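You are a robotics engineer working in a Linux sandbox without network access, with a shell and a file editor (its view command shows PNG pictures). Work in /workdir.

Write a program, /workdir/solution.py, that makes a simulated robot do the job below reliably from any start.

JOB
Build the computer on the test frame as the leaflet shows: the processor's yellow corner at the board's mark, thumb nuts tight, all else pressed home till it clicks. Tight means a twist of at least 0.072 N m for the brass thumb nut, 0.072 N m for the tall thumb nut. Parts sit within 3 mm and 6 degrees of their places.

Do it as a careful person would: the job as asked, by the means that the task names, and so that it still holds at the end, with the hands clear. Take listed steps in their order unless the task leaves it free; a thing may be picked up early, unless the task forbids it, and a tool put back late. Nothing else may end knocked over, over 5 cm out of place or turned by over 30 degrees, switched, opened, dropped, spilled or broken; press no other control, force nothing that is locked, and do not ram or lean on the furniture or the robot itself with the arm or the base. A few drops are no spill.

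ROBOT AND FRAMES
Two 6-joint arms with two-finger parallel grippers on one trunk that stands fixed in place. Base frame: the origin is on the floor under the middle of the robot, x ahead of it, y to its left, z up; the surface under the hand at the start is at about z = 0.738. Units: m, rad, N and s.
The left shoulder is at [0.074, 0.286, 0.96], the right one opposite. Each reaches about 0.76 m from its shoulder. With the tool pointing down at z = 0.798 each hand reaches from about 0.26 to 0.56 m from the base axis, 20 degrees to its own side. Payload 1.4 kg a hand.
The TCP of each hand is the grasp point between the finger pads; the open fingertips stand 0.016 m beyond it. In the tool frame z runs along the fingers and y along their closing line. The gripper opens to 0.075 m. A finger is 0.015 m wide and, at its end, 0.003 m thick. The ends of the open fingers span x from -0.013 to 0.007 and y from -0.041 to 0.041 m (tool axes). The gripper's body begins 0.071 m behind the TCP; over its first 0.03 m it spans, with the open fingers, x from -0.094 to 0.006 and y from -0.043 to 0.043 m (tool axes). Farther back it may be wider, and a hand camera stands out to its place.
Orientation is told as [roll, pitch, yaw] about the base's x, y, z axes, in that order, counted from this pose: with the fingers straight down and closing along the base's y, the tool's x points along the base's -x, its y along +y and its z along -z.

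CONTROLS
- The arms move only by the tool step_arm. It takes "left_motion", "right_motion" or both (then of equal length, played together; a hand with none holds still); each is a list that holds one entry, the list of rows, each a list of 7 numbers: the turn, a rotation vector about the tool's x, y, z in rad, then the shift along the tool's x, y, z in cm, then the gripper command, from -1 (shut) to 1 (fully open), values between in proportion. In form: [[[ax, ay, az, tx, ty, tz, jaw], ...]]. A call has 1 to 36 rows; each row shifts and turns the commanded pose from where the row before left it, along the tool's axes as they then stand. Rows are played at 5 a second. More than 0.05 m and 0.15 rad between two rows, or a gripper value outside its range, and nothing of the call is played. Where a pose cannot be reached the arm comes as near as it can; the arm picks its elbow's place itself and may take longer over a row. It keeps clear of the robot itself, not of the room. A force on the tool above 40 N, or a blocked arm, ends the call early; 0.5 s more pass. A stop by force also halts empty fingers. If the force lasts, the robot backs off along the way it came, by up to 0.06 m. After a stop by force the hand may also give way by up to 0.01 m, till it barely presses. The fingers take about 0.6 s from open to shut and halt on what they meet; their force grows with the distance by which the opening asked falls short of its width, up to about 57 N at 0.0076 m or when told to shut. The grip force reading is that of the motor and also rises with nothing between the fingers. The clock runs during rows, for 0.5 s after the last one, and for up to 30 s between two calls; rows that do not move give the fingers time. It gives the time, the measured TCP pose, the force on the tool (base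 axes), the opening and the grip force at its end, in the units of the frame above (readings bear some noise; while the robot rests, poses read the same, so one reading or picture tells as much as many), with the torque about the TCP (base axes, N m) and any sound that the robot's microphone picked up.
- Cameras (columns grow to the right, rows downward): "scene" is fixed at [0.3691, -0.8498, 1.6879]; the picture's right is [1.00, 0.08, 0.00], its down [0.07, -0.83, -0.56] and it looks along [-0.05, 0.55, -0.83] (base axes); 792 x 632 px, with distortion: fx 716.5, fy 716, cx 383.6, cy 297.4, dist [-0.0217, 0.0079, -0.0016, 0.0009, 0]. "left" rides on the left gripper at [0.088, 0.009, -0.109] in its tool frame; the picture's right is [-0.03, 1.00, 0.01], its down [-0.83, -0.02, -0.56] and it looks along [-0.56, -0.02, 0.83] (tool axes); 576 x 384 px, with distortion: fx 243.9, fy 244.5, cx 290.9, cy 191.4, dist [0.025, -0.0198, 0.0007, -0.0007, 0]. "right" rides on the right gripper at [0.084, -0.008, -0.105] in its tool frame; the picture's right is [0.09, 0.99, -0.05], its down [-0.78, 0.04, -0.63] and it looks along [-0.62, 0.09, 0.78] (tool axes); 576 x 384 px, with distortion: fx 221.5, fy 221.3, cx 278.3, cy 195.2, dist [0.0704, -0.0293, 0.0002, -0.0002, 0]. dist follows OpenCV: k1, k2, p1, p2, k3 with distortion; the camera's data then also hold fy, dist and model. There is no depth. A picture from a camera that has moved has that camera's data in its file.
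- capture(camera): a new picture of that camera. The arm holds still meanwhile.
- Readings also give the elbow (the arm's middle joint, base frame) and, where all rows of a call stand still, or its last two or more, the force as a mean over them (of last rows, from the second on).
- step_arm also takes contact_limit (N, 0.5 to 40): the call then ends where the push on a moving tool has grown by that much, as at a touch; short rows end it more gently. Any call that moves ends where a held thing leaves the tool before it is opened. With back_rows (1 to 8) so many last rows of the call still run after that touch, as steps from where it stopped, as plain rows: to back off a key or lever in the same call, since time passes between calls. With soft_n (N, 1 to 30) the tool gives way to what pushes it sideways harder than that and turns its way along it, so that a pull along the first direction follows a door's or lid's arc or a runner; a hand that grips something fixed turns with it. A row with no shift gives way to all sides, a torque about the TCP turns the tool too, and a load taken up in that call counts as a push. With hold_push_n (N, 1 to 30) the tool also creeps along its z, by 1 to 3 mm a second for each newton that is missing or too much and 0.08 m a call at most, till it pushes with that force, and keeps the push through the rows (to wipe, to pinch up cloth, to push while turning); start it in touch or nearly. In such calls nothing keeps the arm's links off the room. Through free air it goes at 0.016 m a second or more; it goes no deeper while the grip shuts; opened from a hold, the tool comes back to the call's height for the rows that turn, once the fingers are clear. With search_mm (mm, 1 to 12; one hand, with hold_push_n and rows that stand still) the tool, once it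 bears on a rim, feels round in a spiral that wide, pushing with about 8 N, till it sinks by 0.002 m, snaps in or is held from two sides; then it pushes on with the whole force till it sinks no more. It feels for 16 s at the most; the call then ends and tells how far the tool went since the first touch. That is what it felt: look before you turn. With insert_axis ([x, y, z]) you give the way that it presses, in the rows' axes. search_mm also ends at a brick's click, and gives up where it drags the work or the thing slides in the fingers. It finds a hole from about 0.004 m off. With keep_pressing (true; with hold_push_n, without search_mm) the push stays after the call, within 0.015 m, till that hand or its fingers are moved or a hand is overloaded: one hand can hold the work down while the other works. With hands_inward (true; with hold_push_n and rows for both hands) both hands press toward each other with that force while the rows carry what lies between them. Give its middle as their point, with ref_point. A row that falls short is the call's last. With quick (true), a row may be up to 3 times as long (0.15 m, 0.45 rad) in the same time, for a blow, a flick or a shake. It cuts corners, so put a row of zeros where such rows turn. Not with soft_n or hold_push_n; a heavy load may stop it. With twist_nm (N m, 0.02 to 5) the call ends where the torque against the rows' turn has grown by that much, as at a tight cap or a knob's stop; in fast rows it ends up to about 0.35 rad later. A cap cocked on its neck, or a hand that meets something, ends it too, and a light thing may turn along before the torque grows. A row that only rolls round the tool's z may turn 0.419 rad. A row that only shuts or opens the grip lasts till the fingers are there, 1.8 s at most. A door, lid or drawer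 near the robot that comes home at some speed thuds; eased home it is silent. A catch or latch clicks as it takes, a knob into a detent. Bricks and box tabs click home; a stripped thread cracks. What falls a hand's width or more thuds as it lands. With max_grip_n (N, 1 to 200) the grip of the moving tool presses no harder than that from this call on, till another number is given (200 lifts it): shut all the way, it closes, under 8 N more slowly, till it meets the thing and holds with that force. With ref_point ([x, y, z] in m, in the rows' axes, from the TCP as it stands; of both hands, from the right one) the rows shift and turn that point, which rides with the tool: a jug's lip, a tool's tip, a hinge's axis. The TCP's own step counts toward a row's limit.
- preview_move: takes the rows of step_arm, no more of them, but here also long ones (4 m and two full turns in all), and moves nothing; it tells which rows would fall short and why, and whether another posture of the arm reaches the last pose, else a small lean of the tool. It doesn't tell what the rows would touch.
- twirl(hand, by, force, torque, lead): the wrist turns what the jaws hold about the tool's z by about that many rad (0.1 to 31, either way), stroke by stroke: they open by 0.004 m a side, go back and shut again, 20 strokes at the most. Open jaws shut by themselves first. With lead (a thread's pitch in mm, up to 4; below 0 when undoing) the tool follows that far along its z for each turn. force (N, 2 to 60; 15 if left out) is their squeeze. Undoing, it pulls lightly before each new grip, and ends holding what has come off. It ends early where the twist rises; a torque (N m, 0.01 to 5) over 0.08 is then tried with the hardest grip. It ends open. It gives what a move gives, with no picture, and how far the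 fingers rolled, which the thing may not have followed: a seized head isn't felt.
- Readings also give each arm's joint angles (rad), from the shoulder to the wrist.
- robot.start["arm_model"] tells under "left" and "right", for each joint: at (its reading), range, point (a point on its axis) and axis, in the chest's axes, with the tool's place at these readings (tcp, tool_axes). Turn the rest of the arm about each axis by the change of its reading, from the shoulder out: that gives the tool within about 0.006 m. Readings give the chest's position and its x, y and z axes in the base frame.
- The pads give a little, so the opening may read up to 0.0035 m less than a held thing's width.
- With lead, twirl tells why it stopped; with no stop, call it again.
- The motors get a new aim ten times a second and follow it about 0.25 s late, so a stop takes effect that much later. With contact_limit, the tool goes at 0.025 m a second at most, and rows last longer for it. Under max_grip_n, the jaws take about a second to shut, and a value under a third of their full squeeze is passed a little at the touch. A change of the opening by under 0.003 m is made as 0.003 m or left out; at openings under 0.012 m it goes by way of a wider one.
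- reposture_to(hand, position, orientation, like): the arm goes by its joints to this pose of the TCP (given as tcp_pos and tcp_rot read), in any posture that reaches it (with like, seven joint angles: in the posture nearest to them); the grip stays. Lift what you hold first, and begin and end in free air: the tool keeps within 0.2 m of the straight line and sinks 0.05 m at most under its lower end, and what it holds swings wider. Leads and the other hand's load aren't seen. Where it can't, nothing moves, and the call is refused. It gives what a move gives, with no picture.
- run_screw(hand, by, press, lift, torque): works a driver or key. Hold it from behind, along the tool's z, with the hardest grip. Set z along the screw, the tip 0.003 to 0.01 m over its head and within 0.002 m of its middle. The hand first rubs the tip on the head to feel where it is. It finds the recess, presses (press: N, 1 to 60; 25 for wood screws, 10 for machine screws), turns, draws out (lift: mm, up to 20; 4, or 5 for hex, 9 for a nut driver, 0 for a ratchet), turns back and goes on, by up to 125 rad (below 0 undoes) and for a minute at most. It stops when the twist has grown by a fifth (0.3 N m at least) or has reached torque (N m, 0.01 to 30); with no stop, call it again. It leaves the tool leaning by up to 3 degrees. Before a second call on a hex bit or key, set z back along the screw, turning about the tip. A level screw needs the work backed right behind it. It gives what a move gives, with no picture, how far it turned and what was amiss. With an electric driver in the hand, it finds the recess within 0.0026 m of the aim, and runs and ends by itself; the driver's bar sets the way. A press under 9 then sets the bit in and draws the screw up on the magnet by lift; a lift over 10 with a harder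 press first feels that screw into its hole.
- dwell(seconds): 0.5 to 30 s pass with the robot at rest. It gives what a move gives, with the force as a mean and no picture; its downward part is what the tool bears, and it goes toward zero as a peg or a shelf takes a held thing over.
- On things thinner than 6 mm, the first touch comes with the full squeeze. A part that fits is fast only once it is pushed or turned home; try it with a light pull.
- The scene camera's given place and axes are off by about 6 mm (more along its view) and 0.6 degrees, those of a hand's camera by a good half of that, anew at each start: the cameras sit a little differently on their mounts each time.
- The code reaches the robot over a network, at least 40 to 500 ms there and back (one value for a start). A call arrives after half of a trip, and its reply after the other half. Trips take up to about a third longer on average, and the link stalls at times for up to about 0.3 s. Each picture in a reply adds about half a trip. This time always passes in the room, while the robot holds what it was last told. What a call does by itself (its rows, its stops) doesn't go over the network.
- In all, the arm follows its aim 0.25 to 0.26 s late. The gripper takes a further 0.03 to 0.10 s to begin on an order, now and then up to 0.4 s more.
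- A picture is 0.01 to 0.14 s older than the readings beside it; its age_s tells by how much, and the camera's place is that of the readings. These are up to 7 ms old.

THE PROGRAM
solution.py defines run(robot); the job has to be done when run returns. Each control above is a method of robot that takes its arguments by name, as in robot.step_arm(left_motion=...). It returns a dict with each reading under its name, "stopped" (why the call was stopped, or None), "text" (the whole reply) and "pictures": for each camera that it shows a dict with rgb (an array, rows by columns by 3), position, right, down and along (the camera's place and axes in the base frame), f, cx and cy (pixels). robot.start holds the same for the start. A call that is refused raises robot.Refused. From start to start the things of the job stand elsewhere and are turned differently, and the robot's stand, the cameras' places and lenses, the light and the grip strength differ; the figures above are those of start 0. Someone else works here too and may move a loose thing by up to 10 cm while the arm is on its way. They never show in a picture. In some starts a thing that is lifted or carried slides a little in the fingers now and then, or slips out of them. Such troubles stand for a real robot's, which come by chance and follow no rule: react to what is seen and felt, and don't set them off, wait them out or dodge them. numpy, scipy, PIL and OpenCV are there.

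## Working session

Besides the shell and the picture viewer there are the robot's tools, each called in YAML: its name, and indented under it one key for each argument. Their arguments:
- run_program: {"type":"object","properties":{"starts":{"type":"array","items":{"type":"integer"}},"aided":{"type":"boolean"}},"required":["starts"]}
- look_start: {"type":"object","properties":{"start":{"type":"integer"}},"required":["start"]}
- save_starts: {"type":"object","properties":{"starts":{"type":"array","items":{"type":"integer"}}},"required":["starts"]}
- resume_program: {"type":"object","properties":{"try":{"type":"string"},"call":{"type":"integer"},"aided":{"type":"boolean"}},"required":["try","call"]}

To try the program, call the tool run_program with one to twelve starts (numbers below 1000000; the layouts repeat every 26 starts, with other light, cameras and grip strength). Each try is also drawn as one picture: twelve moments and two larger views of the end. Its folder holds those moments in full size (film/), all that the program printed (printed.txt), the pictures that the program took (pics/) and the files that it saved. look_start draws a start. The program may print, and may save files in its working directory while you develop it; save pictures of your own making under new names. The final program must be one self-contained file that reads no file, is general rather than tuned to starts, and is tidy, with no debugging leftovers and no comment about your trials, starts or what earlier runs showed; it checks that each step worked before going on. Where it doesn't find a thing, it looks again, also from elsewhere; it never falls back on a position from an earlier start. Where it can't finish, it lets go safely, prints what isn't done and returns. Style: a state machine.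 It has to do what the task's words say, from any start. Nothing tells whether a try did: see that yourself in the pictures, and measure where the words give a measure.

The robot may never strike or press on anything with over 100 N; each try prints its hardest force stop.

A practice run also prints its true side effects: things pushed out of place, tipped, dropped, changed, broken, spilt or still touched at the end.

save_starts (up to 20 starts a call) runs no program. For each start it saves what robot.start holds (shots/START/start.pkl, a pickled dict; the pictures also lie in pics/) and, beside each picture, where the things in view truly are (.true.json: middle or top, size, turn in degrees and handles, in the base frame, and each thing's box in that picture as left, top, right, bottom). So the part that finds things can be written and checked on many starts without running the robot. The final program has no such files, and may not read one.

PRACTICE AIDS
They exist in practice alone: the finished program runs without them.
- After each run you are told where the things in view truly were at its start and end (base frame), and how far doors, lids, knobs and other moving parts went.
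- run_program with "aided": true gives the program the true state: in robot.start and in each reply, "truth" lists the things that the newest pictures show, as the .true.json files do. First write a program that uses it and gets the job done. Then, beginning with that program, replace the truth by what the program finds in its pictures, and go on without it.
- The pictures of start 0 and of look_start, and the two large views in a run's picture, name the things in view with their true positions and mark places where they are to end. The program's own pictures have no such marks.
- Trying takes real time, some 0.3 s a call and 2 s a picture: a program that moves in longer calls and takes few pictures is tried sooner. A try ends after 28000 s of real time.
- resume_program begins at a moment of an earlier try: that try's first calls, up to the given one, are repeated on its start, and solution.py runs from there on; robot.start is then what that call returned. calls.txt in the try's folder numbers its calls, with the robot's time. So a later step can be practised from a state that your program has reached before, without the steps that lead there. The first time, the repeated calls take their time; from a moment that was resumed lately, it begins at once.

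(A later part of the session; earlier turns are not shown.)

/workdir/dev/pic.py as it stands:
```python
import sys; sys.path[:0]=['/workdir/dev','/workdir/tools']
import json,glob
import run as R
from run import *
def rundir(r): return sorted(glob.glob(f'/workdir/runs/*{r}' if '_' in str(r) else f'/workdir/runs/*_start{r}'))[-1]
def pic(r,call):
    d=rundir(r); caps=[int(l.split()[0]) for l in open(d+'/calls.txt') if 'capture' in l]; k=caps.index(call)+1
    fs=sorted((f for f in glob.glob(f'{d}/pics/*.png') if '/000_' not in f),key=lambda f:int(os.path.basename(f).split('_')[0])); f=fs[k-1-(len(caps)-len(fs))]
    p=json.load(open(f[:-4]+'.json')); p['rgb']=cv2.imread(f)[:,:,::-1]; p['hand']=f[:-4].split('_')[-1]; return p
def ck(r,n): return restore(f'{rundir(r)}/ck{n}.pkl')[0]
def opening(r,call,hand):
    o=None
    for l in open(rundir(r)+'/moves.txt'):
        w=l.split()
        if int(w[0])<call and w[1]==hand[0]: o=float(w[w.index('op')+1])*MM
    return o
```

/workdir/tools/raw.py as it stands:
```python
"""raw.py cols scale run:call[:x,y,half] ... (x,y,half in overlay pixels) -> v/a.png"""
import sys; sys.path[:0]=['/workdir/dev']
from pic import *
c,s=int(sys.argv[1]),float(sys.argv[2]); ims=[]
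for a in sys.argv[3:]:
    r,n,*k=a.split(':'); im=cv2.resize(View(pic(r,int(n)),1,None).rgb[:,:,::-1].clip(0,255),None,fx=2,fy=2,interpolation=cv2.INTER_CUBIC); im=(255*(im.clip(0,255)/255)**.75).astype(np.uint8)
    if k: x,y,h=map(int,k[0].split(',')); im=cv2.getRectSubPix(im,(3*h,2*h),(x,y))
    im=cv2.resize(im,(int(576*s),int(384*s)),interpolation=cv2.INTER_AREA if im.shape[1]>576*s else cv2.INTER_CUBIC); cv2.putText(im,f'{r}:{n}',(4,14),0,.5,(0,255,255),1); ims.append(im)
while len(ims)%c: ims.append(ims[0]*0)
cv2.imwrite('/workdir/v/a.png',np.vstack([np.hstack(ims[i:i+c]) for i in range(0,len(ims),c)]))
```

View /workdir/v/b.png

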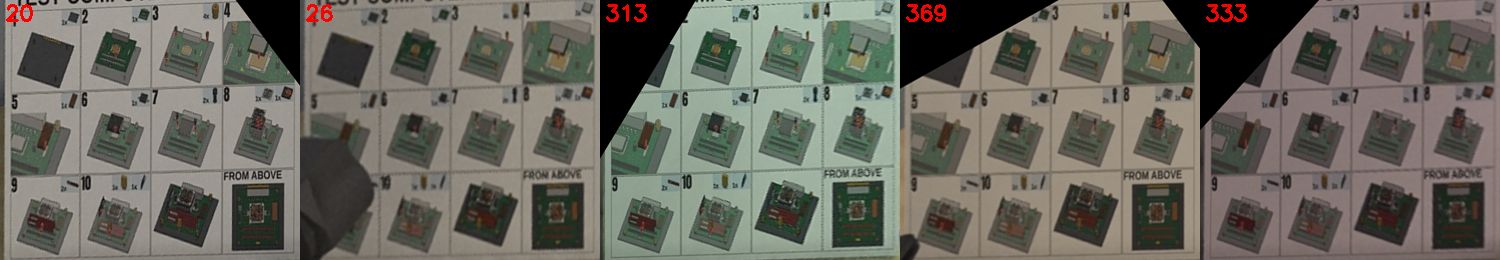

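View /workdir/v/a.png

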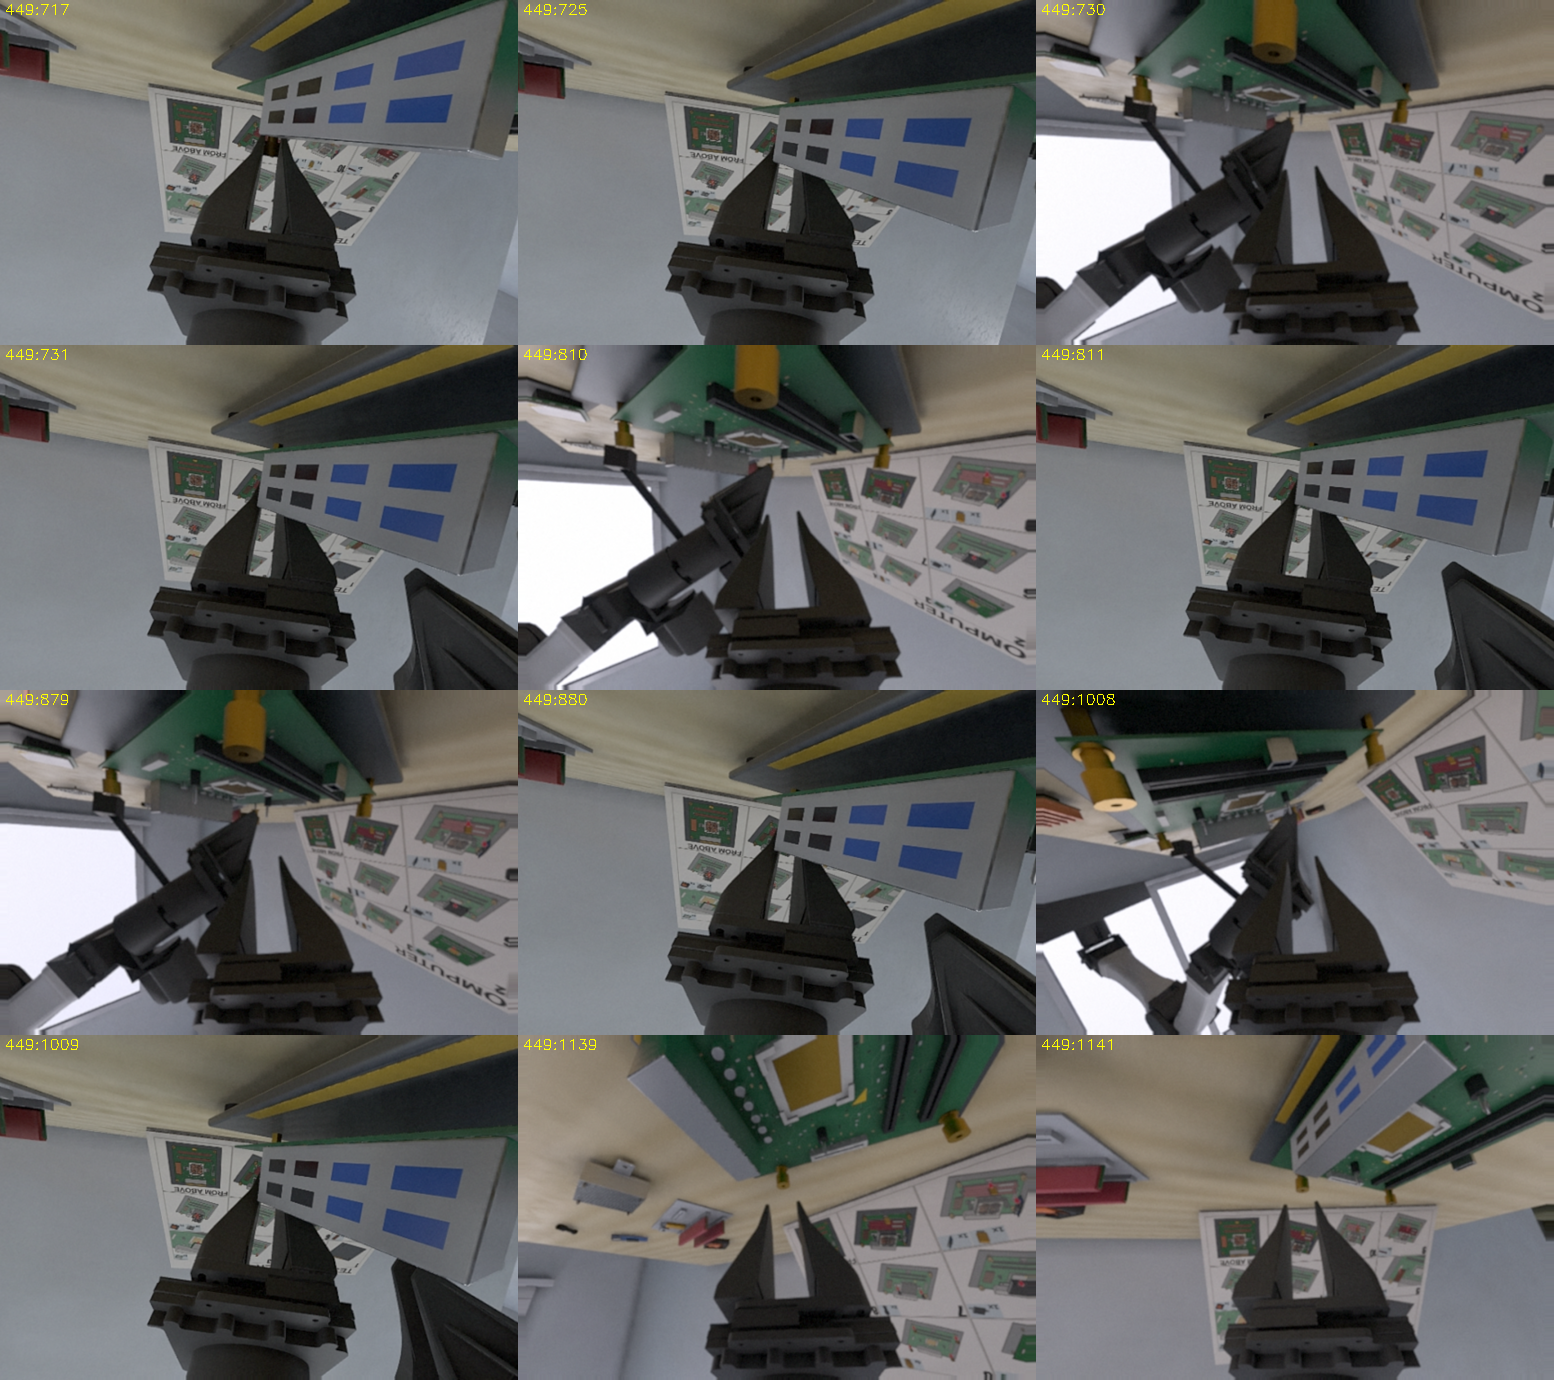

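```bash
cd /workdir && cat src/j_transfer.py
```

```text
# ---------------------------------------------------------------------------------------------
# Choosing hand and grasp, and where to set a part down when one grasp cannot do it all
# ---------------------------------------------------------------------------------------------

STAND_OFF, ARMS_LENGTH, LEG_COST = 0.035, 0.07, 2.5
ORIENTATIONS = pose(Rotation.from_quat(np.random.default_rng(0).normal(size=(1500, 4))).as_matrix(), np.zeros((1500, 3)))
SLIDES = np.array([shift(distance * way[:3, 0]) @ turn(2, angle * DEG) for distance in (0, 0.018, 0.034, 0.06, 0.09, 0.12, 0.16)
                   for way in yaws(12 if distance else 1) for angle in (0, -10, 10, -20, 20, -35, 35, -50, 50)])


def backed_off(poses, distance=STAND_OFF):
    """Where a hand comes from to take hold, and goes to after letting go: back along the fingers, and up."""
    return shift(distance * unit(UP - poses[..., :3, 2])) @ poses


def gape(world, grasp, skew=0.0):
    """How far the jaws open to pass over a part that is skewed against them by some angle."""
    return min(round(grasp.width * world.size / np.cos(skew) + 0.022 * np.tan(skew) + 0.009, 3), FULL_OPENING)


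class Leg:
    """What one hand does with a part. It takes the part turned some way round, with the hand off the grasp by a
    misfit. It brings the part to a station, to a meeting with the other hand's grasp, or some way round to its seat.
    With no grasp, it draws the part to a station from the pose `touch`."""

    def __init__(self, arm, grasp, turned=UPRIGHT, misfit=UPRIGHT):
        self.arm, self.grasp, self.turned, self.misfit = arm, grasp, turned, misfit
        self.station = self.meeting = self.taker = self.way = self.touch = None


class Grips:
    """The cost of holding a part with each arm and grasp, for any poses of the part."""

    def __init__(self, world, thing, grasps=None):
        self.world, self.thing, self.grasps = world, thing, grasps or thing.kind.grasps
        self.tools = np.array([grasp.tool(world.size) for grasp in self.grasps])
        if isinstance(thing.parent, Arm):
            self.tools[self.grasps.index(thing.grasp)] = inverse(thing.pose.T)
        self.clutter = Clutter.around(world, but=[thing])
        self.clutter.level = np.clip(apply(thing.T, thing.shape.corners)[:, 2].min(), world.level - 0.003, world.level)
        own = np.array([[grasp.cost + thing.failures[arm.hand, grasp] for grasp in self.grasps] for arm in world.arms])
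        self.own = self.by_clearance(self.tools[None], own[None], Clutter(-np.inf, [(np.eye(4), thing.shape.blocks)]))[0]

    def by_reach(self, hands):
        """Costs by pose, arm and grasp, of hand poses given by pose and grasp."""
        lean, slant = angle_from_up(-hands[..., :3, 2]), abs(hands[..., 2, 1])
        costs = np.stack([np.where((lean < 1.2) & (slant < 0.65), lean ** 2 + 4 * slant, np.inf)] * 2, 1) + self.own
        for a, arm in enumerate(self.world.arms):
            for height in (0, 0.025):
                p, g = np.nonzero(np.isfinite(costs[:, a]))
                room = arm.room(raised(hands[p, g], height))
                costs[p, a, g] += np.where(room > 0.03, 5 * np.maximum(0.25 - room, 0), np.inf)
        return costs

    def by_clearance(self, hands, costs, clutter, skew=0.0):
        """These costs, raised where the hand comes close to clutter."""
        costs, openings = costs.copy(), np.array([gape(self.world, grasp, skew) for grasp in self.grasps])
        for (a, arm), opening in itertools.product(enumerate(self.world.arms), np.unique(openings)):
            balls = hand_balls(arm, opening)
            balls[:, 3] += 0.03 * np.maximum(-balls[:, 2], 0)
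            pairs = np.argwhere(np.isfinite(costs[:, a]) & (openings == opening))
            for p, g in (batch.T for batch in np.array_split(pairs, len(pairs) // 1000 + 1)):
                gap = clutter.gap(hands[p, g], balls, 0.002)
                if clutter is self.clutter:
                    gap = np.minimum(gap, clutter.gap(backed_off(hands[p, g], 0.02), balls, 0.002))
                costs[p, a, g] += np.where(gap > -0.001, 400 * (0.002 - gap), np.inf)
        return costs

    def at(self, T):
        """Costs by arm and grasp of holding the part in a pose, and the ways round that cost least."""
        hands = (T @ self.thing.kind.turns)[:, None] @ self.tools
        costs = self.by_clearance(hands, self.by_reach(hands), self.clutter)
        return costs.min(0), self.thing.kind.turns[costs.argmin(0)]

    def taking(self):
        """Like at(), for the part as it lies, with the misfits that the closing jaws put right."""
        hands = (self.thing.T @ self.thing.kind.turns)[:, None] @ self.tools
        bites = shift(np.array([grasp.bite for grasp in self.grasps]))
        pivots, wide = shift((hands @ bites)[..., :3, 3]), np.array([grasp.width > 0.025 for grasp in self.grasps])
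        best, turned, misfits = np.full(self.own.shape, np.inf), *np.zeros((2, *self.own.shape, 4, 4))
        if isinstance(self.thing.parent, Arm):
            best[self.world.arms.index(self.thing.parent), self.grasps.index(self.thing.grasp)] = 0
            return best, turned + UPRIGHT, misfits + UPRIGHT
        for skew, side in itertools.product(np.arange(0, 36 if self.thing.parent is self.world.table else 1, 7) * DEG, (1, -1)):
            skewed = pivots @ turn(2, side * skew) @ inverse(pivots) @ hands
            costs = self.by_reach(skewed) + 12 * skew + np.where(wide & (skew > 0.3), np.inf, 0)
            costs = self.by_clearance(skewed, np.where(costs < best, costs, np.inf), self.clutter, skew)
            better, way = costs.min(0) < best, costs.argmin(0)
            best[better], turned[better] = costs.min(0)[better], self.thing.kind.turns[way][better]
            misfits[better] = (inverse(hands) @ skewed)[way, np.arange(len(wide))][better]
        return best, turned, misfits


def free_spots(world, thing, shunned=()):
    """Places on the table with room for a part, spread out: the roomiest, then tighter ones that both arms reach.

    shunned: circles to keep out of."""
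    spots = np.array(list(itertools.product(np.arange(0.2, 0.66, 0.02), np.arange(-0.6, 0.61, 0.02), [world.level + 0.01])))
    clutter, chart = Clutter.around(world, but=[thing]), world.chart
    clutter.level = -np.inf
    room = np.minimum(clutter.gap(shift(spots), np.zeros((1, 4)), 0.2), chart.to_edge[chart.cells(spots)])
    for middle, radius in shunned:
        room = np.minimum(room, norm(spots[:, :2] - middle[:2]) - radius)
    stretch = np.max([norm(spots[:, :2] - place[:2]) for place in SHOULDER.values()], 0)
    roomy = np.minimum(room - thing.shape.radius, 0.06) - 0.02 * norm(spots[:, :2] - (0.36, 0))
    shared = np.minimum(room - 0.6 * thing.shape.radius, 0.03) - 0.1 * np.maximum(stretch - 0.52, 0) - (stretch > 0.63)
    chosen = []
    for merits, most in ((roomy, 16), (shared, 22)):
        for spot in spots[np.argsort(-merits)[:(merits > 0.012).sum()]]:
            if len(chosen) < most and all(norm(spot - other) > 0.03 + 0.15 * norm(spot[:2] - (0.36, 0)) for other in chosen):
                chosen.append(spot)
    return np.array(chosen).reshape(-1, 3)


def stations(world, thing, shunned=()):
    """Poses in which a part may be set down on the table."""
    shape, poses, beside = thing.shape, [], Clutter(-np.inf, Clutter.around(world, but=[thing]).groups, world.chart)
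    for spot, rest in itertools.product(free_spots(world, thing, shunned), thing.kind.rests[list(thing.kind.stable)]):
        height = world.level - ((shape.corners - shape.middle) @ rest[2, :3]).min()
        ways = yaws(12)[:max(12 // len(thing.kind.turns), 1) if rest[2, 2] > 0.9 else 12]
        lying = shift((*spot[:2], height)) @ ways @ rest @ shift(-shape.middle)
        poses += list(lying[beside.gap(lying, part_balls(shape)) > 0.009])
    return [T for T in poses if thing.parent is not world.table or astray(thing.T, T @ thing.kind.turns).min() > 0.3]


@functools.cache
def passing_costs(world, kind):
    """Costs, by the left hand's grasp and the right hand's, of passing a part from one to the other."""
    tools = np.array([grasp.tool(world.size) for grasp in kind.grasps])
    openings = np.array([gape(world, grasp) for grasp in kind.grasps])
    facing = tools[:, :3, 2] @ tools[:, :3, 2].T
    gaps = np.zeros_like(facing)
    for left, right in itertools.product(np.unique(openings), repeat=2):
        blocks, balls = np.vstack([Shape(finger_solids(left)).blocks, HAND_BLOCKS[1:]]), hand_balls(world.arms[1], right)
        balls[:, 3] += 0.15 * np.maximum(-balls[:, 2], 0)
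        for g in np.flatnonzero(openings == left):
            others = (openings == right) & (facing[g] < 0.6)
            gaps[g, others] = Clutter(-np.inf, [(tools[g], blocks)]).gap(tools[others], balls, 0.012)
    return np.where(gaps > 0.003, LEG_COST + 150 * (0.012 - gaps) + (facing + 0.2) ** 2, np.inf)


def meeting(world, thing, tools):
    """A pose in the air, over the table if may be, in which the left and the right hand can hold a part from these poses."""
    def clear(arm, hand, other_hand):
        way, balls = hand @ shift([(0, 0, 0), (0, 0, -ARMS_LENGTH)]), hand_balls(arm, 0.03)
        other_arm = Clutter(-np.inf, [forearm(world.other(arm), other_hand)])
        return clutter.gap(way, balls).min() > 0.025 and other_arm.gap(way, balls, 0.07).min() > 0.06

    places = [(x, y, world.level + z) for x in (0.3, 0.37, 0.44) for y in (-0.1, 0, 0.1) for z in (0.15, 0.2)]
    poses = (shift(places)[:, None] @ ORIENTATIONS @ shift(-thing.shape.middle)).reshape(-1, 4, 4)
    over_table, clutter = world.chart.to_edge[world.chart.cells(np.array(places))], Clutter.around(world, but=[thing])
    costs = np.repeat(15 * np.maximum(0.06 - over_table, 0), len(ORIENTATIONS))
    for arm, tool in zip(world.arms, tools):
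        hands = poses @ tool
        room = np.minimum(arm.room(hands), arm.room(hands @ shift((0, 0, -ARMS_LENGTH))))
        costs += np.where(room > 0.15, 4 * np.maximum(0.5 - room, 0), np.inf) + (1 + (hands @ arm.mount.T)[:, 2, 2]) ** 2
    for k in np.argsort(costs)[:min(np.isfinite(costs).sum(), 40)]:
        left, right = poses[k] @ tools
        if clear(world.arms[0], left, right) and clear(world.arms[1], right, left):
            return poses[k], costs[k]
    return None, np.inf


class Route:
    """The cheapest way to bring a part to a pose. Where circles are shunned, it first goes to a station outside them.

    A hold is an arm with a grasp, numbered arm by arm. The hold changes at stations on the table or from hand to
    hand; each such change is checked in full only once it is part of the cheapest way."""

    def __init__(self, world, thing, goal, shunned=()):
        self.world, self.thing, self.shunned, self.grips = world, thing, shunned, Grips(world, thing)
        self.taking, self.turned, self.misfits = self.grips.taking()
        self.ending, self.ways = self.grips.at(goal)
        steepness = np.array([max(abs(grasp.lean) - 0.7, 0) for grasp in self.grips.grasps])
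        self.count, self.ending = len(steepness), 1.5 * self.ending + 20 * thing.kind.clicks * steepness ** 2
        self.ending += 35 * (thing.kind is MEMORY) * steepness
        if isinstance(thing.parent, Arm) and thing.failures[thing.parent.hand, thing.grasp] >= 2:
            self.ending[self.taking == 0] += 4 * LEG_COST
        roundabout = shunned or not (self.taking + self.ending).min() < self.taking.min() + self.ending.min() + LEG_COST
        self.places = stations(world, thing, shunned) if roundabout else []
        turns = thing.kind.turns[::len(thing.kind.turns) // 12 or 1]
        self.holding = np.array([self.grips.by_reach((T @ turns)[:, None] @ self.grips.tools).min(0).ravel() for T in self.places]
                                + [np.full(2 * self.count, np.inf)])
        self.passing = np.full((2 * self.count, 2 * self.count), np.inf)
        if roundabout and thing.kind not in NUTS:
            costs = passing_costs(world, thing.kind) + (self.grips.own[0][:, None] + self.grips.own[1]) / 4
            costs += 3 * LEG_COST * (not thing.kind.handed)
            self.passing[:self.count, self.count:], self.passing[self.count:, :self.count] = costs, costs.T
            self.passing[np.tile([grasp.bite[2] > TIP * MM for grasp in self.grips.grasps], 2)] += 3 * LEG_COST
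        self.station_ways, self.meetings = {}, {}

    def cheapest(self):
        """The holds of the cheapest way, each with the station at which it ends, if at any."""
        onward, choices = self.ending.ravel(), []
        for legs_before in (3, 2, 1, 0):
            leaving = self.holding + onward
            options = self.holding + leaving.min(1)[:, None] + LEG_COST
            if legs_before or not self.shunned:
                options = np.vstack([options, self.passing + onward[:, None], self.ending.ravel()])
            onward = options.min(0)
            choices.insert(0, (options.argmin(0), leaving.argmin(1)))
        hold, way = (self.taking.ravel() + onward).argmin(), []
        self.cost = self.taking.ravel()[hold] + onward[hold]
        for chosen, leavers in choices if np.isfinite(self.cost) else ():
            station = chosen[hold] if chosen[hold] < len(self.holding) else None
            way.append((hold, station))
            hold = chosen[hold] - len(self.holding) if station is None else leavers[station]
            if hold == 2 * self.count:
                return way
        return way + [(hold, None)] if way else []

    def checked(self, way):
        """Whether all changes of hold on a way have been checked. If not, the first that was not is checked now."""
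        for (hold, station), (after, _) in zip(way, way[1:] + [(None, None)]):
            if station is not None and station not in self.station_ways:
                costs, ways = self.grips.at(self.places[station])
                self.holding[station], self.station_ways[station] = costs.ravel(), ways.reshape(-1, 4, 4)
                return False
            if station is None and after is not None and (hold, after) not in self.meetings:
                T, cost = meeting(self.world, self.thing, self.grips.tools[np.sort((hold, after)) % self.count])
                self.meetings[hold, after] = self.meetings[after, hold] = T
                self.passing[[hold, after], [after, hold]] += max(cost - 1.5, 0) / 2
                return False
        return True

    def first_leg(self):
        way = self.cheapest()
        while not self.checked(way):
            way = self.cheapest()
        if not way:
            return None
        (hold, station), grasps = way[0], self.grips.grasps
        a, g = divmod(hold, self.count)
        self.thing.note = '%.1f ' % self.cost + ''.join('LR'[k // self.count] + '%.0f' % (grasps[k % self.count].lean / DEG) + str((grasps[k % self.count].point * 1e3).round().astype(int).tolist()).replace(' ', '') + ('=' if s is None else '_') for k, s in way) + ('~%.0f' % (norm(to_twist(self.misfits[a, g])[:3]) / DEG)).replace('~0', '')  #DBG
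        leg = Leg(self.world.arms[a], grasps[g], self.turned[a, g], self.misfits[a, g])
        if station is not None:
            leg.station = self.places[station] @ self.station_ways[station][hold]
        elif len(way) > 1:
            leg.meeting, leg.taker = self.meetings[hold, way[1][0]], grasps[way[1][0] % self.count]
        else:
            leg.way = self.ways[a, g]
        return leg


def astray(home, T):
    """How far pose(s) of a thing are from where it first stood, as a share of what may remain at the end."""
    moved = to_twist(inverse(home) @ T)
    return np.maximum(norm(moved[..., :3]) / (30 * DEG), norm(moved[..., 3:]) / 0.05)


def clear_slides(world, thing, poses):
    """Whether a thing, with all that it carries, can slide to each of some poses; and the clutter that stays behind."""
    load = [one for one in world.known() if thing in one.chain()]
    clutter, chart = Clutter.around(world, but=load), world.chart
    widest = max(load, key=lambda one: one.shape.radius)
    points = apply(inverse(thing.T) @ widest.T, part_balls(widest.shape)[:, :3])
    balls, beside = np.c_[points, np.zeros(len(points))], Clutter(-np.inf, clutter.groups, chart)
    least = min(0.012, beside.gap(thing.T, balls) - 0.001)
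    inside = chart.to_edge[chart.cells(poses[:, :3, 3])] >= min(widest.shape.radius, chart.to_edge[chart.cells(thing.T[:3, 3])])
    return np.array([ok and beside.gap(straight(thing.T, T, 0.02), balls).min() > least for ok, T in zip(inside, poses)]), clutter


def sliding(world, thing, riders=(), leeway=0.75):
    """The leg that slides a thing to where parts that ride on it, each given with its pose, are best within reach.
    None if it stands well enough."""
    home = thing.T if thing.home is None else min(thing.home @ thing.lookalikes, key=lambda T: -np.trace(inverse(T) @ thing.T))
    poses = np.array([thing.T, *home @ SLIDES])
    far = astray(home, poses)
    costs = np.where(far < leeway, far + 1.5 * (far > 0.75), np.inf)
    for rider, T in riders:
        grips, some = Grips(world, rider), np.isfinite(costs)
        hands = (T @ rider.kind.turns[::len(rider.kind.turns) // 12 or 1])[:, None] @ grips.tools
        cramped = grips.by_clearance(hands, np.zeros((len(hands), *grips.own.shape)), grips.clutter)
        reach = grips.by_reach(((poses[some] @ inverse(thing.T))[:, None, None] @ hands).reshape(-1, *hands.shape[1:]))
        costs[some] += 2 * (reach.reshape(some.sum(), -1) + np.minimum(cramped.ravel(), 6)).min(1)
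        costs += 40 * np.maximum(remoteness(poses @ inverse(thing.T) @ T) - 0.54, 0) * (rider.kind in NUTS)
    order = np.argsort(costs)[:min((costs < costs[0] - 1).sum(), 250)]
    if not len(order):
        return None
    grips, (clear, clutter) = Grips(world, thing), clear_slides(world, thing, poses[order])
    taking, hands = grips.at(thing.T)[0], poses[order, None] @ grips.tools
    totals = grips.by_clearance(hands, grips.by_reach(hands) + taking + np.where(clear, 2 * costs[order], np.inf)[:, None, None], clutter)
    if not np.isfinite(totals.min()):
        return None
    k, a, g = np.unravel_index(totals.argmin(), totals.shape)
    leg = Leg(world.arms[a], grips.grasps[g])
    leg.station = poses[order[k]]
    trace('slide', 'LR'[a], grips.grasps[g].lean / DEG, grips.grasps[g].width * 1e3, to_twist(inverse(thing.T) @ leg.station)[2:5] * (57, 1e3, 1e3), costs[0], costs[order[k]], taking[a, g])  #DBG
    return leg


def dragging(world, thing):
    """The leg in which shut fingertips, set behind a part or a ledge of it, draw it nearer. None if there is none."""
    arm = min(world.arms, key=lambda arm: norm(thing.middle - SHOULDER[arm.hand]))
    back, grips, balls = inward(arm, shift(thing.middle)), Grips(world, thing), hand_balls(arm, 0)
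    leans = turn(1, -np.array([40, 50, 56]) * DEG)[:, None] @ turn(2, np.array([-90, 90]) * DEG)
    tips = (turn(2, np.arctan2(-back[1], -back[0])) @ leans @ DOWN @ shift(-END * MM * UP)).reshape(-1, 4, 4)
    behind, heights = np.arange(-0.01, min(thing.shape.radius, 0.04) + 0.025, 0.003), world.level + np.arange(0.001, 0.04, 0.0015)
    part, best, best_merit = Clutter(world.level, [(thing.T, thing.shape.blocks)]), None, -np.inf
    for way in turn(2, np.arange(-75, 76, 15) * DEG)[:, :3, :3] @ back:
        moves = shift(np.outer((0.025, 0.05, 0.075), way))
        clear = clear_slides(world, thing, moves @ thing.T)[0]
        if not clear.any():
            continue
        move = moves[clear][-1]
        gain = 40 * move[:3, 3] @ back - 0.3 * min(grips.at(move @ thing.T)[0].min(), 7)
        for tip in tips:
            hands = shift((thing.middle * (1, 1, 0) - np.outer(behind, way))[:, None] + np.outer(heights, UP)) @ tip
            hands = hands[np.arange(len(behind)), (part.gap(hands, balls, 0.001) > 0).argmax(1)]
            ledges = np.maximum.accumulate(hands[:, 2, 3]) - hands[:, 2, 3]
            passage = shift(np.outer((0, 0.5, 1), move[:3, 3]))[:, None] @ raised(hands, 0.002)
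            usable = (arm.room(passage).min(0) > 0.02) & (grips.clutter.gap(passage, balls).min(0) > 0.002)
            merits = np.where(usable, gain + 500 * np.minimum(ledges, 0.008) - 20 * behind + tip[2, 2] ** 2, -np.inf)
            if merits.max() > best_merit:
                best, best_merit = Leg(arm, None), merits.max()
                best.station, best.touch = move @ thing.T, hands[merits.argmax()]
                best.note = move[:2, 3] * 1e3, behind[merits.argmax()] * 1e3, ledges[merits.argmax()] * 1e3, angle_from_up(-tip[:3, 2]) / DEG, arm.room(best.touch) * 1e3  #DBG
    trace('drag', *best.note if best else ())  #DBG
    return best
```

```bash
cd /workdir && cat src/i_motion.py
```

```text
# ---------------------------------------------------------------------------------------------
# Keeping clear of things, travelling, and choosing from where to look
# ---------------------------------------------------------------------------------------------

TRUNK_BLOCKS = np.array([[(-0.1, -0.455, 0.795), (0.186, 0.455, 0.854)], [(-0.1, -0.08, 0.77), (0.18, 0.08, 1.3)],
                         *[(place - (0.06, 0.06, 0.1), place + (0.06, 0.06, 0.04)) for place in SHOULDER.values()]])
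FINGER_ROWS = [(14.7, -5.8, 5.3, 1.3, 1.3), (11, -7.5, 5.3, 1.5, 1.5), (5, -10.6, 5.2, 1.9, 1.9), (-1, -15.3, 5, 2.4, 2.4),
               (-8, -20.6, 4.4, 3.3, 3), (-16, -28.5, 3.8, 4.6, 3.8), (-26, -41, 2, 7.8, 5.7), (-39, -57, 0, 12, 8)]
HAND_BLOCKS = np.array([[[-50, -42, -43], [8, 42, 16]], [[-98, -48, -210], [8, 48, -43]], [[8, -25, -140], [110, 25, -92]]]) * MM


def hand_balls(arm, opening):
    """Middles and radii of balls that cover a hand, in the tool's axes."""
    balls = [(x, side * (opening / MM / 2 + y), z, radius) for z, x0, x1, y, radius in FINGER_ROWS
             for x in np.linspace(x0, x1, 5) for side in (-1, 1)]
    balls += [(x, y, z, 15) for x in (-84, -58, -33, -8) for y in (-32, 0, 32) for z in (-60, -88) if y or z < -70]
    balls += [(-44, 0, z, 40) for z in (-120, -155, -190)]
    camera = arm.mount.T[:3, 3] / MM + (6, 0, -8)
    balls += [(*camera, 20), (*(camera - (30, 0, 5)), 12), (*(camera - (60, 0, 10)), 12)]
    return np.array(balls) * MM


def forearm(arm, T):
    """The pose of an arm's forearm when its hand is at T, and a block that covers it."""
    return arm.footing().T @ link_poses(arm.hand, arm.angles(T))[2], np.array([[[-0.07, -0.08, -0.05], [0.32, 0.08, 0.13]]])


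def part_balls(shape):
    """Points all over the underside and the top of a part's bounding box."""
    counts = np.ceil((shape.high - shape.low) / 0.02).astype(int) + 1
    axes = [np.linspace(*span) for span in zip(shape.low, shape.high, counts)]
    return np.array([(*point, 0) for point in itertools.product(*axes)])


class Clutter:
    """The table, what else its chart shows, and sets of blocks, each set with its pose."""

    def __init__(self, level, groups, chart=None):
        self.level, self.groups, self.chart = level, groups, chart

    @classmethod
    def around(cls, world, arm=None, but=()):
        """All that is in the way of an arm; given none, the other hand is left out."""
        groups = [(np.eye(4), TRUNK_BLOCKS)]
        groups += [(thing.T, thing.shape.blocks) for thing in world.known(but) if thing.parent is not arm]
        if arm:
            other = world.other(arm)
            groups += [(other.T, HAND_BLOCKS + [[-0.02], [0.02]]), forearm(other, other.T)]
        return cls(world.level, groups, world.chart)

    def gap(self, poses, balls, enough=0.03):
        """For each pose, the least distance of balls that ride on it from the clutter."""
        middles = apply(poses, balls[:, :3])
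        radii = np.broadcast_to(balls[:, 3], middles.shape[:-1])
        gaps = np.minimum(middles[..., 2] - self.level - radii, enough)
        if self.chart:
            gaps = np.minimum(gaps, self.chart.to_strange[self.chart.cells(middles)] - radii)
        for T, blocks in self.groups:
            local = (middles - T[:3, 3]) @ T[:3, :3]
            near = np.maximum(blocks[:, 0].min(0) - local, local - blocks[:, 1].max(0)).max(-1) - radii < gaps
            points, least = local[near], np.inf
            for low, high in blocks if len(points) else ():
                outside = np.maximum(low - points, points - high)
                least = np.minimum(least, norm(np.maximum(outside, 0)) + np.minimum(outside.max(-1), 0))
            gaps[near] = np.minimum(gaps[near], least - radii[near])
        return gaps.min(-1)


def load_balls(world, arm):
    balls, held = hand_balls(arm, arm.opening), world.held_by(arm)
    if held:
        points = part_balls(held.shape)
        balls = np.vstack([balls, np.c_[apply(held.pose.T, points[:, :3]), points[:, 3]]])
    return balls


def inward(arm, T):
    return unit((SHOULDER[arm.hand] - T[..., :3, 3]) * (1, 1, 0))


def remoteness(T):
    """How far pose(s) lie from the nearer shoulder, seen from above."""
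    return np.min([norm(T[..., :2, 3] - place[:2]) for place in SHOULDER.values()], 0)


def lifted(arm, T, height):
    """T raised to a height, and drawn toward the shoulder as far as the arm's reach makes necessary."""
    rise = max(height - T[2, 3], 0)
    for share, back in itertools.product((1, 0.6, 0.3), (0, 0.02, 0.04, 0.07, -0.03)):
        above = shift(share * rise * UP + back * inward(arm, T)) @ T
        if abs(back) <= 0.6 * share * rise and arm.room(above) > 0.015:
            return above
    return arm.nearest(raised(T, rise))


def travel(world, arm, goal):
    """Take the hand to a pose by the lowest way that is clear. An idle hand's command creeps, and is renewed first."""
    if world.other(arm).calls > arm.synced + 40:
        arm.synced = world.other(arm).calls
        arm.resync()
    clutter, balls, start = Clutter.around(world, arm), load_balls(world, arm), arm.T
    ends = clutter.gap(np.array([start, goal]), balls)
    best, best_spare, best_gap, bulge = None, -np.inf, -np.inf, np.clip(2 - abs(np.linspace(-2, 2, 25)), 0, 1)[:, None]
    for tuck, height in itertools.product((0, 0.07, -0.07, 0.14), world.level + np.array([0, 0.1, 0.14, 0.19, 0.25, 0.32])):
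        up, over = lifted(arm, start, height), lifted(arm, goal, height)
        across = arm.pose_at(np.linspace(arm.angles(up), arm.angles(over), 25))
        across = arm.nearest(shift(tuck * bulge * inward(arm, across)) @ across)
        length = norm(np.diff(apply(across, balls[:, :3]), axis=0)).sum(0).max()
        gap = clutter.gap(across, balls).min()
        spare = gap - min(0.025, ends.min() - 0.004 + 0.1 * length)
        if spare > best_spare + 0.001:
            best, best_spare, best_gap = [up, *across[3:-1:3], over] if tuck else [up, over], spare, gap
        if spare >= 0:
            break
    if best_gap < min(0.003, ends.min() - 0.012):
        raise Setback(f"no clear way for the {arm.hand} hand")
    *way, over = best
    eased = arm.pose_at(arm.angles(over) + np.clip(arm.angles(way[-1]) - arm.angles(over), -0.03, 0.03))
    arm.follow([*straight(start, way[0], 0.025), *way, eased, *straight(over, goal, 0.025), goal])


def park(world, arm):
    """Take a hand out of the way, to its own side."""
    outward = np.sign(SHOULDER[arm.hand][1])
    rest = shift(SHOULDER[arm.hand]) @ turn(2, outward) @ shift((0.22, 0, 0.03)) @ DOWN
    if norm(arm.T[:3, 3] - rest[:3, 3]) > 0.03:
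        travel(world, arm, rest)


def make_way(world, arm, goal):
    """Park the other arm if it is anywhere near this one's way to a pose."""
    def shadow(one, angles):
        *_, wrist, _, _, tool = link_poses(one.hand, angles)
        return np.linspace(SHOULDER[one.hand][:2], np.array([wrist, tool])[..., :2, 3], 8).reshape(-1, 2)

    other = world.other(arm)
    if norm(shadow(arm, np.linspace(arm.q, arm.angles(goal), 8))[:, None] - shadow(other, other.q)).min() < 0.27:
        park(world, other)


def go(world, arm, goal):
    make_way(world, arm, goal)
    travel(world, arm, goal)


def hidden(world, thing, eyes):
    """For each of some places, the share of a thing's corners that other things or the hand that holds it hide."""
    bodies = [(one.shape, one.T) for one in world.known([thing]) if norm(one.middle - thing.middle) < 0.1 + one.shape.radius]
    bodies.append((SHOULDER_BAR, np.eye(4)))
    if isinstance(thing.parent, Arm):
        bodies.append((Shape(finger_solids(thing.parent.opening) + palm_solids(thing.parent.opening)), thing.parent.T))
    corners = apply(raised(thing.T, 0.002), np.array(list(itertools.product(*zip(thing.shape.low, thing.shape.high)))))
    return np.array([np.mean(np.max([shape.cast(apply(inverse(T), eye[None])[0], (corners - eye) @ T[:3, :3])[0]
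                                     for shape, T in bodies], 0) > 1.02) for eye in eyes])


def vantage(world, arm, point, distance, preference, thing=None):
    """The cost of the best pose from which a hand's camera has a point, or a thing there, in view; and that pose.

    preference gives the cost of each direction of view."""
    leans = turn(1, -np.arange(-30, 61, 15) * DEG)[:, None] @ turn(0, np.array([0, -0.4, 0.4]))
    hands = (yaws(24)[:, None] @ leans.reshape(-1, 4, 4) @ DOWN).reshape(-1, 4, 4)
    cameras = hands @ arm.mount.T
    directions = cameras[:, :3, :3] @ unit(np.array([0, -0.33, 1]))
    stretches = np.array([1, 1.2, 1.45, 1.75, 2.1])[:, None]
    poses = shift(point - cameras[:, :3, 3] - distance * stretches[..., None] * directions) @ hands
    angles = arm.angles(poses)
    way = abs(angles - arm.q) @ np.array([0.3, 0.1, 0.1, 0.1, 0.3, 0.1]) + sum(3 * np.exp(-3 * norm(angles - q) ** 2) for q in arm.balked)
    costs = np.where(arm.room(poses) > 0.1, preference(directions) + 2 * (stretches - 1) + way, np.inf).ravel()
    poses, order = poses.reshape(-1, 4, 4), np.argsort(costs)[:np.isfinite(costs).sum()]
    clutter, balls = Clutter.around(world, arm if thing and thing.parent is world.other(arm) else None), load_balls(world, arm)
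    clear = (k for batch in np.array_split(order, len(order) // 50 + 1) for k in batch[clutter.gap(poses[batch], balls) > 0.022])
    clear = list(itertools.islice(clear, 150 if thing else 1))
    if not clear:
        return np.inf, None
    costs = costs[clear] + (4 * hidden(world, thing, (poses[clear] @ arm.mount.T)[:, :3, 3]) if thing else 0)
    return costs.min(), poses[clear[costs.argmin()]]
```

```bash
cd /workdir && cat src/c_parts.py | cut -c1-170 | sed -n '1,75p'; grep -n -i -A14 "^def nut\|^def thumb" src/c_parts.py | cut -c1-190; grep -n "NUT" src/c_parts.py | cut -c1-220; cat dev/mock.py
```

```text
# ---------------------------------------------------------------------------------------------
# The kit: how each part looks (mm at full size, standing as it is built in) and how it is held
# ---------------------------------------------------------------------------------------------

CORNERS = [(-1, -1), (1, -1), (1, 1), (-1, 1)]
STUDS = [(-78, -78), (78, -78), (78, 78), (-78, 56)]
POSTS = [(-50, 12), (40, 12)]


def frame_solids():
    solids = [box(105, 99.5, (8.1, 13.2), "slate"), box(45, (89.2, 97.3), film(13.2), "yellow")]
    for (x, y), (a, b) in zip(STUDS, CORNERS):
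        solids += [rod(x, y, 3.6, (13.2, 25.2), "brass"), rod(x, y, (1.5, 1.1), (25.2, 35.5), "steel", 6),
                   rod(90 * a, 85 * b, 9, (0, 8.1), "black", 8)]
    return solids


def board_solids():
    solids = [box(85, 85, (0, 1.6), "green"),
              box(44.8, (63.5, 85), (1.6, 31.2), "mirror"), box(44.8, (63.5, 85), film(31.2), "steel"),
              box(about(-5, 23.4), about(12, 23.4), (1.6, 4.5), "white"),
              box(about(-5, 17), about(12, 17), film(4.5), "gold"),
              prism([(-37, -20), (-28, -20), (-37, -11)], film(1.6), "yellow"),
              box(about(68.5, 2.8), about(16, 15), (1.6, 6.3), "white"),
              box(about(-73, 3.7), about(2, 23.2), (1.6, 8.4), "white"),
              box(about(-73, 1), about(2, 20.5), film(8.4), "black"),
              box(7.8, about(-78, 4), (1.6, 13.3), "mirror"), box(7.8, about(-78, 4), film(13.3), "steel"),
              box(6.3, about(-78, 2.5), film(13.3, 2), "mirror")]
    solids += [box(68.3, about(y, 3.8), (1.6, 8.3), "black") for y in (-36, -60)]
    solids += [rod(-4.3 + 10.55 * k, 52.1, 2.6, (1.6, 7.5), "steel", 8) for k in range(-3, 4)]
    for x, y in POSTS:
        solids += [rod(x, y, 4, (1.6, 12.5), "black"), rod(x, y, 1.5, (12.5, 24.5), "steel", 6)]
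    for a, b in CORNERS:
        solids += [box((-5 + a * 13.1, -5 + a * 23.4), (12 + b * 20.6, 12 + b * 23.4), (4.5, 7.1), "white"),
                   box((-5 + a * 20.6, -5 + a * 23.4), (12 + b * 13.1, 12 + b * 20.6), (4.5, 7.1), "white")]
    return solids


def nut_solids(length, material):
    return [rod(0, 0, 5.8, (0, 1.7), material), rod(0, 0, 4.15, (1.7, length - 11), material),
            rod(0, 0, 6.5, (length - 11, length), material), rod(0, 0, 1.7, through(0, length), "shade", 8)]


def processor_solids():
    return [box(20, 20, (0, 1.6), "green"), box(16.85, 16.85, (1.6, 4.3), "mirror"),
            box(16.85, 16.85, film(4.3), "steel"),
            prism([(-15.8, -15.8), (-7, -15.8), (-15.8, -7)], film(4.3, 2), "yellow")]


def storage_solids():
    solids = [box(6.35, 16.6, (0, 5), "black"), box(11, 30, (5, 6.6), "green"), box(11, 28, (6.6, 8.6), "copper")]
    solids += [box((11 * a, 11.02 * a), 28, (6.6, 15), "mirror") for a in (-1, 1)]
    return solids + [box(about(5 * k, 1), 28, (8.6, 15), "copper") for k in range(-2, 3)]


def sink_solids():
    solids = [box(19, 19, (0, 7), "steel"), box(30.3, 30, (7, 30.3), "mirror"), box(30.3, 30, film(30.3), "fins")]
    solids += [rod(25 * a, 25 * b, (1.6, 1), (30.3, 36), "steel", 6) for a, b in CORNERS]
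    for a in (-1, 1):
        solids += [box((19 * a, 53 * a), 7.8, (4.8, 6.4), "steel"), rod(45 * a, 0, 2.1, film(6.4), "shade", 8)]
    return solids


def fan_solids():
    return [box(30, 30, (0, 15), "black"), rod(0, 0, 25, through(0, 15), "blades", 16), rod(0, 0, 11, film(15, 2), "orange")]


def guard_solids():
    layer = functools.partial(through, 8.6, 10)
    solids = [box(26.5, 26.5, layer(1), "shade"), box(1, 26.5, layer(10), "white"), box(26.5, 1, layer(10), "white")]
    for rim in ((-30, -26.5), (26.5, 30)):
        solids += [box(rim, 30, (5.4, 10), "white"), box(26.5, rim, (5.4, 10), "white")]
    for k, radius in enumerate((26, 20, 13.5, 7)):
41:def nut_solids(length, material):
42-    return [rod(0, 0, 5.8, (0, 1.7), material), rod(0, 0, 4.15, (1.7, length - 11), material),
43-            rod(0, 0, 6.5, (length - 11, length), material), rod(0, 0, 1.7, through(0, length), "shade", 8)]
44-
45-
46-def processor_solids():
47-    return [box(20, 20, (0, 1.6), "green"), box(16.85, 16.85, (1.6, 4.3), "mirror"),
48-            box(16.85, 16.85, film(4.3), "steel"),
49-            prism([(-15.8, -15.8), (-7, -15.8), (-15.8, -7)], film(4.3, 2), "yellow")]
50-
51-
52-def storage_solids():
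53-    solids = [box(6.35, 16.6, (0, 5), "black"), box(11, 30, (5, 6.6), "green"), box(11, 28, (6.6, 8.6), "copper")]
54-    solids += [box((11 * a, 11.02 * a), 28, (6.6, 15), "mirror") for a in (-1, 1)]
55-    return solids + [box(about(5 * k, 1), 28, (8.6, 15), "copper") for k in range(-2, 3)]
--
185:def nut_kind(name, length, material):
186-    head = [(0, 0, length - 5.5)]
187-    grasps = (pinch(head, ALONG_Y, 12.8, MIDWAY, range(-30, 31, 10)) + pinch(head, ALONG_Y, 12.8, TIP, range(-135, 136, 5), 0.2, 1)
188-              + pinch([(0, 0, length / 2)], ALONG_Z, length, TIP, [0], 0.6))
189-    return Kind(name, nut_solids(length, material), grasps, turns=24, lookalikes=[OVERTURNED],
190-                rests=[ON_X_FACES[0], UPRIGHT], tumbles=[OVERTURNED], stable=(0, 1), wobble=1.5, squeeze=20, mouth=9,
191-                clicks=False)
192-
193-
194-FRAME = Kind("test frame", frame_solids(), [grasp for x, y in STUDS for grasp in pinch([(x, y, 20)], yaws(16)[:8], 7.2, MIDWAY)],
195-             lookalikes=yaws(4)[1:], wobble=0.05, squeeze=57, weight=2.6)
196-BOARD = Kind("mainboard", board_solids(),
197-             pinch([(x, 74.2, 21) for x in (0, -30, 30)], ALONG_Y, 21.5, DEEP)
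198-             + pinch([(x, -36, 6) for x in (0, -30, 30, -55, 55)], ALONG_Y, 7.6, TIP, cost=1.5)
199-             + [grasp for x, y in POSTS for grasp in pinch([(x, y, 8.5)], yaws(16)[:8], 8, MIDWAY, cost=2)],
201:BRASS_NUT = nut_kind("brass thumb nut", 20, "brass")
202:TALL_NUT = nut_kind("tall thumb nut", 36, "black")
240:NUTS = (BRASS_NUT, TALL_NUT)
242:       *[BRASS_NUT] * 4, *[TALL_NUT] * 2]
"""kinematic stand-in for the robot: catches Python errors before a real try"""
import sys; sys.path[:0]=['/workdir/dev','/workdir/tools','/workdir']
import run as R
from run import *
from truth import truth,start
from plan import fake_chart
class Mock:
    class Refused(Exception): pass
    def __init__(s,n):
        s.start=dict(start(n)); s.start['truth']=truth(n); s.r=dict(s.start); s.r['text']=''; s.r['stopped']=None
        s.T={h:pose(Rotation.from_euler('xyz',s.r[h+'_tcp_rot']).as_matrix(),s.r[h+'_tcp_pos'])@DOWN for h in SHOULDER}; s.w=None
    def reply(s,h):
        q,room=joints_for(h,s.T[h])
        if s.w: a=s.w.arms[h=='right']; q=q-a.effort/STIFFNESS; q=np.clip(a.q,q-a.band(q),q+a.band(q))
        s.r[h+'_joint angles']=np.insert(q*JOINT_SIGNS[h]+JOINT_ZEROS,2,0); T=tool_pose(h,q)@DOWN; s.r[h+'_tcp_pos']=T[:3,3]; s.r[h+'_tcp_rot']=Rotation.from_matrix(T[:3,:3]).as_euler('xyz'); return dict(s.r)
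    def step_arm(s,**k):
        h='left' if 'left_motion' in k else 'right'
        for r in k[h+'_motion'][0]:
            assert norm(np.array(r[:3]))<(.45 if k.get('quick') else .15) and norm(np.array(r[3:6]))<5; s.T[h]=s.T[h]@from_twist(np.r_[r[:3],np.array(r[3:6])/100]); s.r['clock']+=.2
        s.r['clock']+=.8; s.r[h+'_opening']=(r[6]+1)/2*.075 or .012; return s.reply(h)
    def reposture_to(s,hand,position,orientation,like): s.T[hand]=pose(Rotation.from_euler('xyz',orientation).as_matrix(),position)@DOWN; return s.reply(hand)
    def capture(s,camera): return dict(pictures=s.start['pictures'],truth=[],text='')
if __name__=='__main__':
    import shutil; D='/tmp/mock'+sys.argv[1][:3]; shutil.rmtree(D,True); os.makedirs(D); os.chdir(D); m=Mock(6 if ':' in sys.argv[1] else int(sys.argv[1]))
    if ':' in sys.argv[1]: m.ck_='/workdir/runs/%s/ck%s.pkl'%tuple(sys.argv[1].split(':'))
    def discover(w,views,things,*a,**k):
        for t in things:
            if not t.parent and t.hint is not None: t.attach(w.table,w.belief.certain(t.hint)); t.weight=1
        if m.w: return
        m.w=w; seed(w,m.start['truth'])
        for t in w.of_kind(CARD):
            if t.parent: t.pose.T=inverse(w.table.T)@shift(t.middle)@turn(2,np.pi/2)@shift(-t.middle)@t.T
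        for t in w.things:
            t.evidence[1:]=-999
            if not t.parent and t.kind is STICK: t.attach(w.table,w.belief.certain(shift((.36,.5,w.level))))
    class C(Chart):
        def __init__(s,w,views): fake_chart(w); s.__dict__=w.chart.__dict__; s.__class__=w.chart.__class__
    core.discover=discover; core.Chart.__init__=lambda s,w,v:(fake_chart(w),s.__dict__.update(w.chart.__dict__))[1]; World.see_fingers=lambda *a:None
    core.inspect=core.logged=core.sits=core.clicked=lambda *a:True; World.track=lambda *a,**k:True; core.holding=lambda *a:True
    core.best_guess=lambda w,v,t:(setattr(t,'guesses',[]),discover(w,v,[t]),(1,[]))[2]; core.establish=lambda *a:None
    core.search=lambda *a,**k:type('F',(),dict(quality=1))
    if len(sys.argv)<3: core.trace=lambda *a:None
    import solution; solution.run(m)
```

```bash
cd /workdir && rm v/a.png; python tools/raw.py 4 0.6 449:1103 449:1111 449:1114 449:1119 449:1122 449:1126 449:1128 449:1130; awk '$1>=1095 && $1<=1142{printf "%s:%d%s ",$1,$2,substr($4,1,1)}' runs/068_start449/calls.txt
```

```text
1095:1572r 1096:1574s 1097:1574c 1098:1575c 1099:1582s 1100:1585s 1101:1585c 1102:1593s 1103:1593c 1104:1595s 1105:1595s 1106:1596s 1107:1597s 1108:1598s 1109:1599s 1110:1600s 1111:1600c 1112:1606s 1113:1609s 1114:1609c 1115:1611s 1116:1611s 1117:1612s 1118:1613s 1119:1613c 1120:1614s 1121:1615s 1122:1615c 1123:1616s 1124:1617s 1125:1619s 1126:1619c 1127:1621s 1128:1621c 1129:1625s 1130:1626c 1131:1627s 1132:1627c 1133:1630s 1134:1630s 1135:1630c 1136:1631s 1137:1633s 1138:1635s 1139:1635c 1140:1638s 1141:1638c 1142:1639s 
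```

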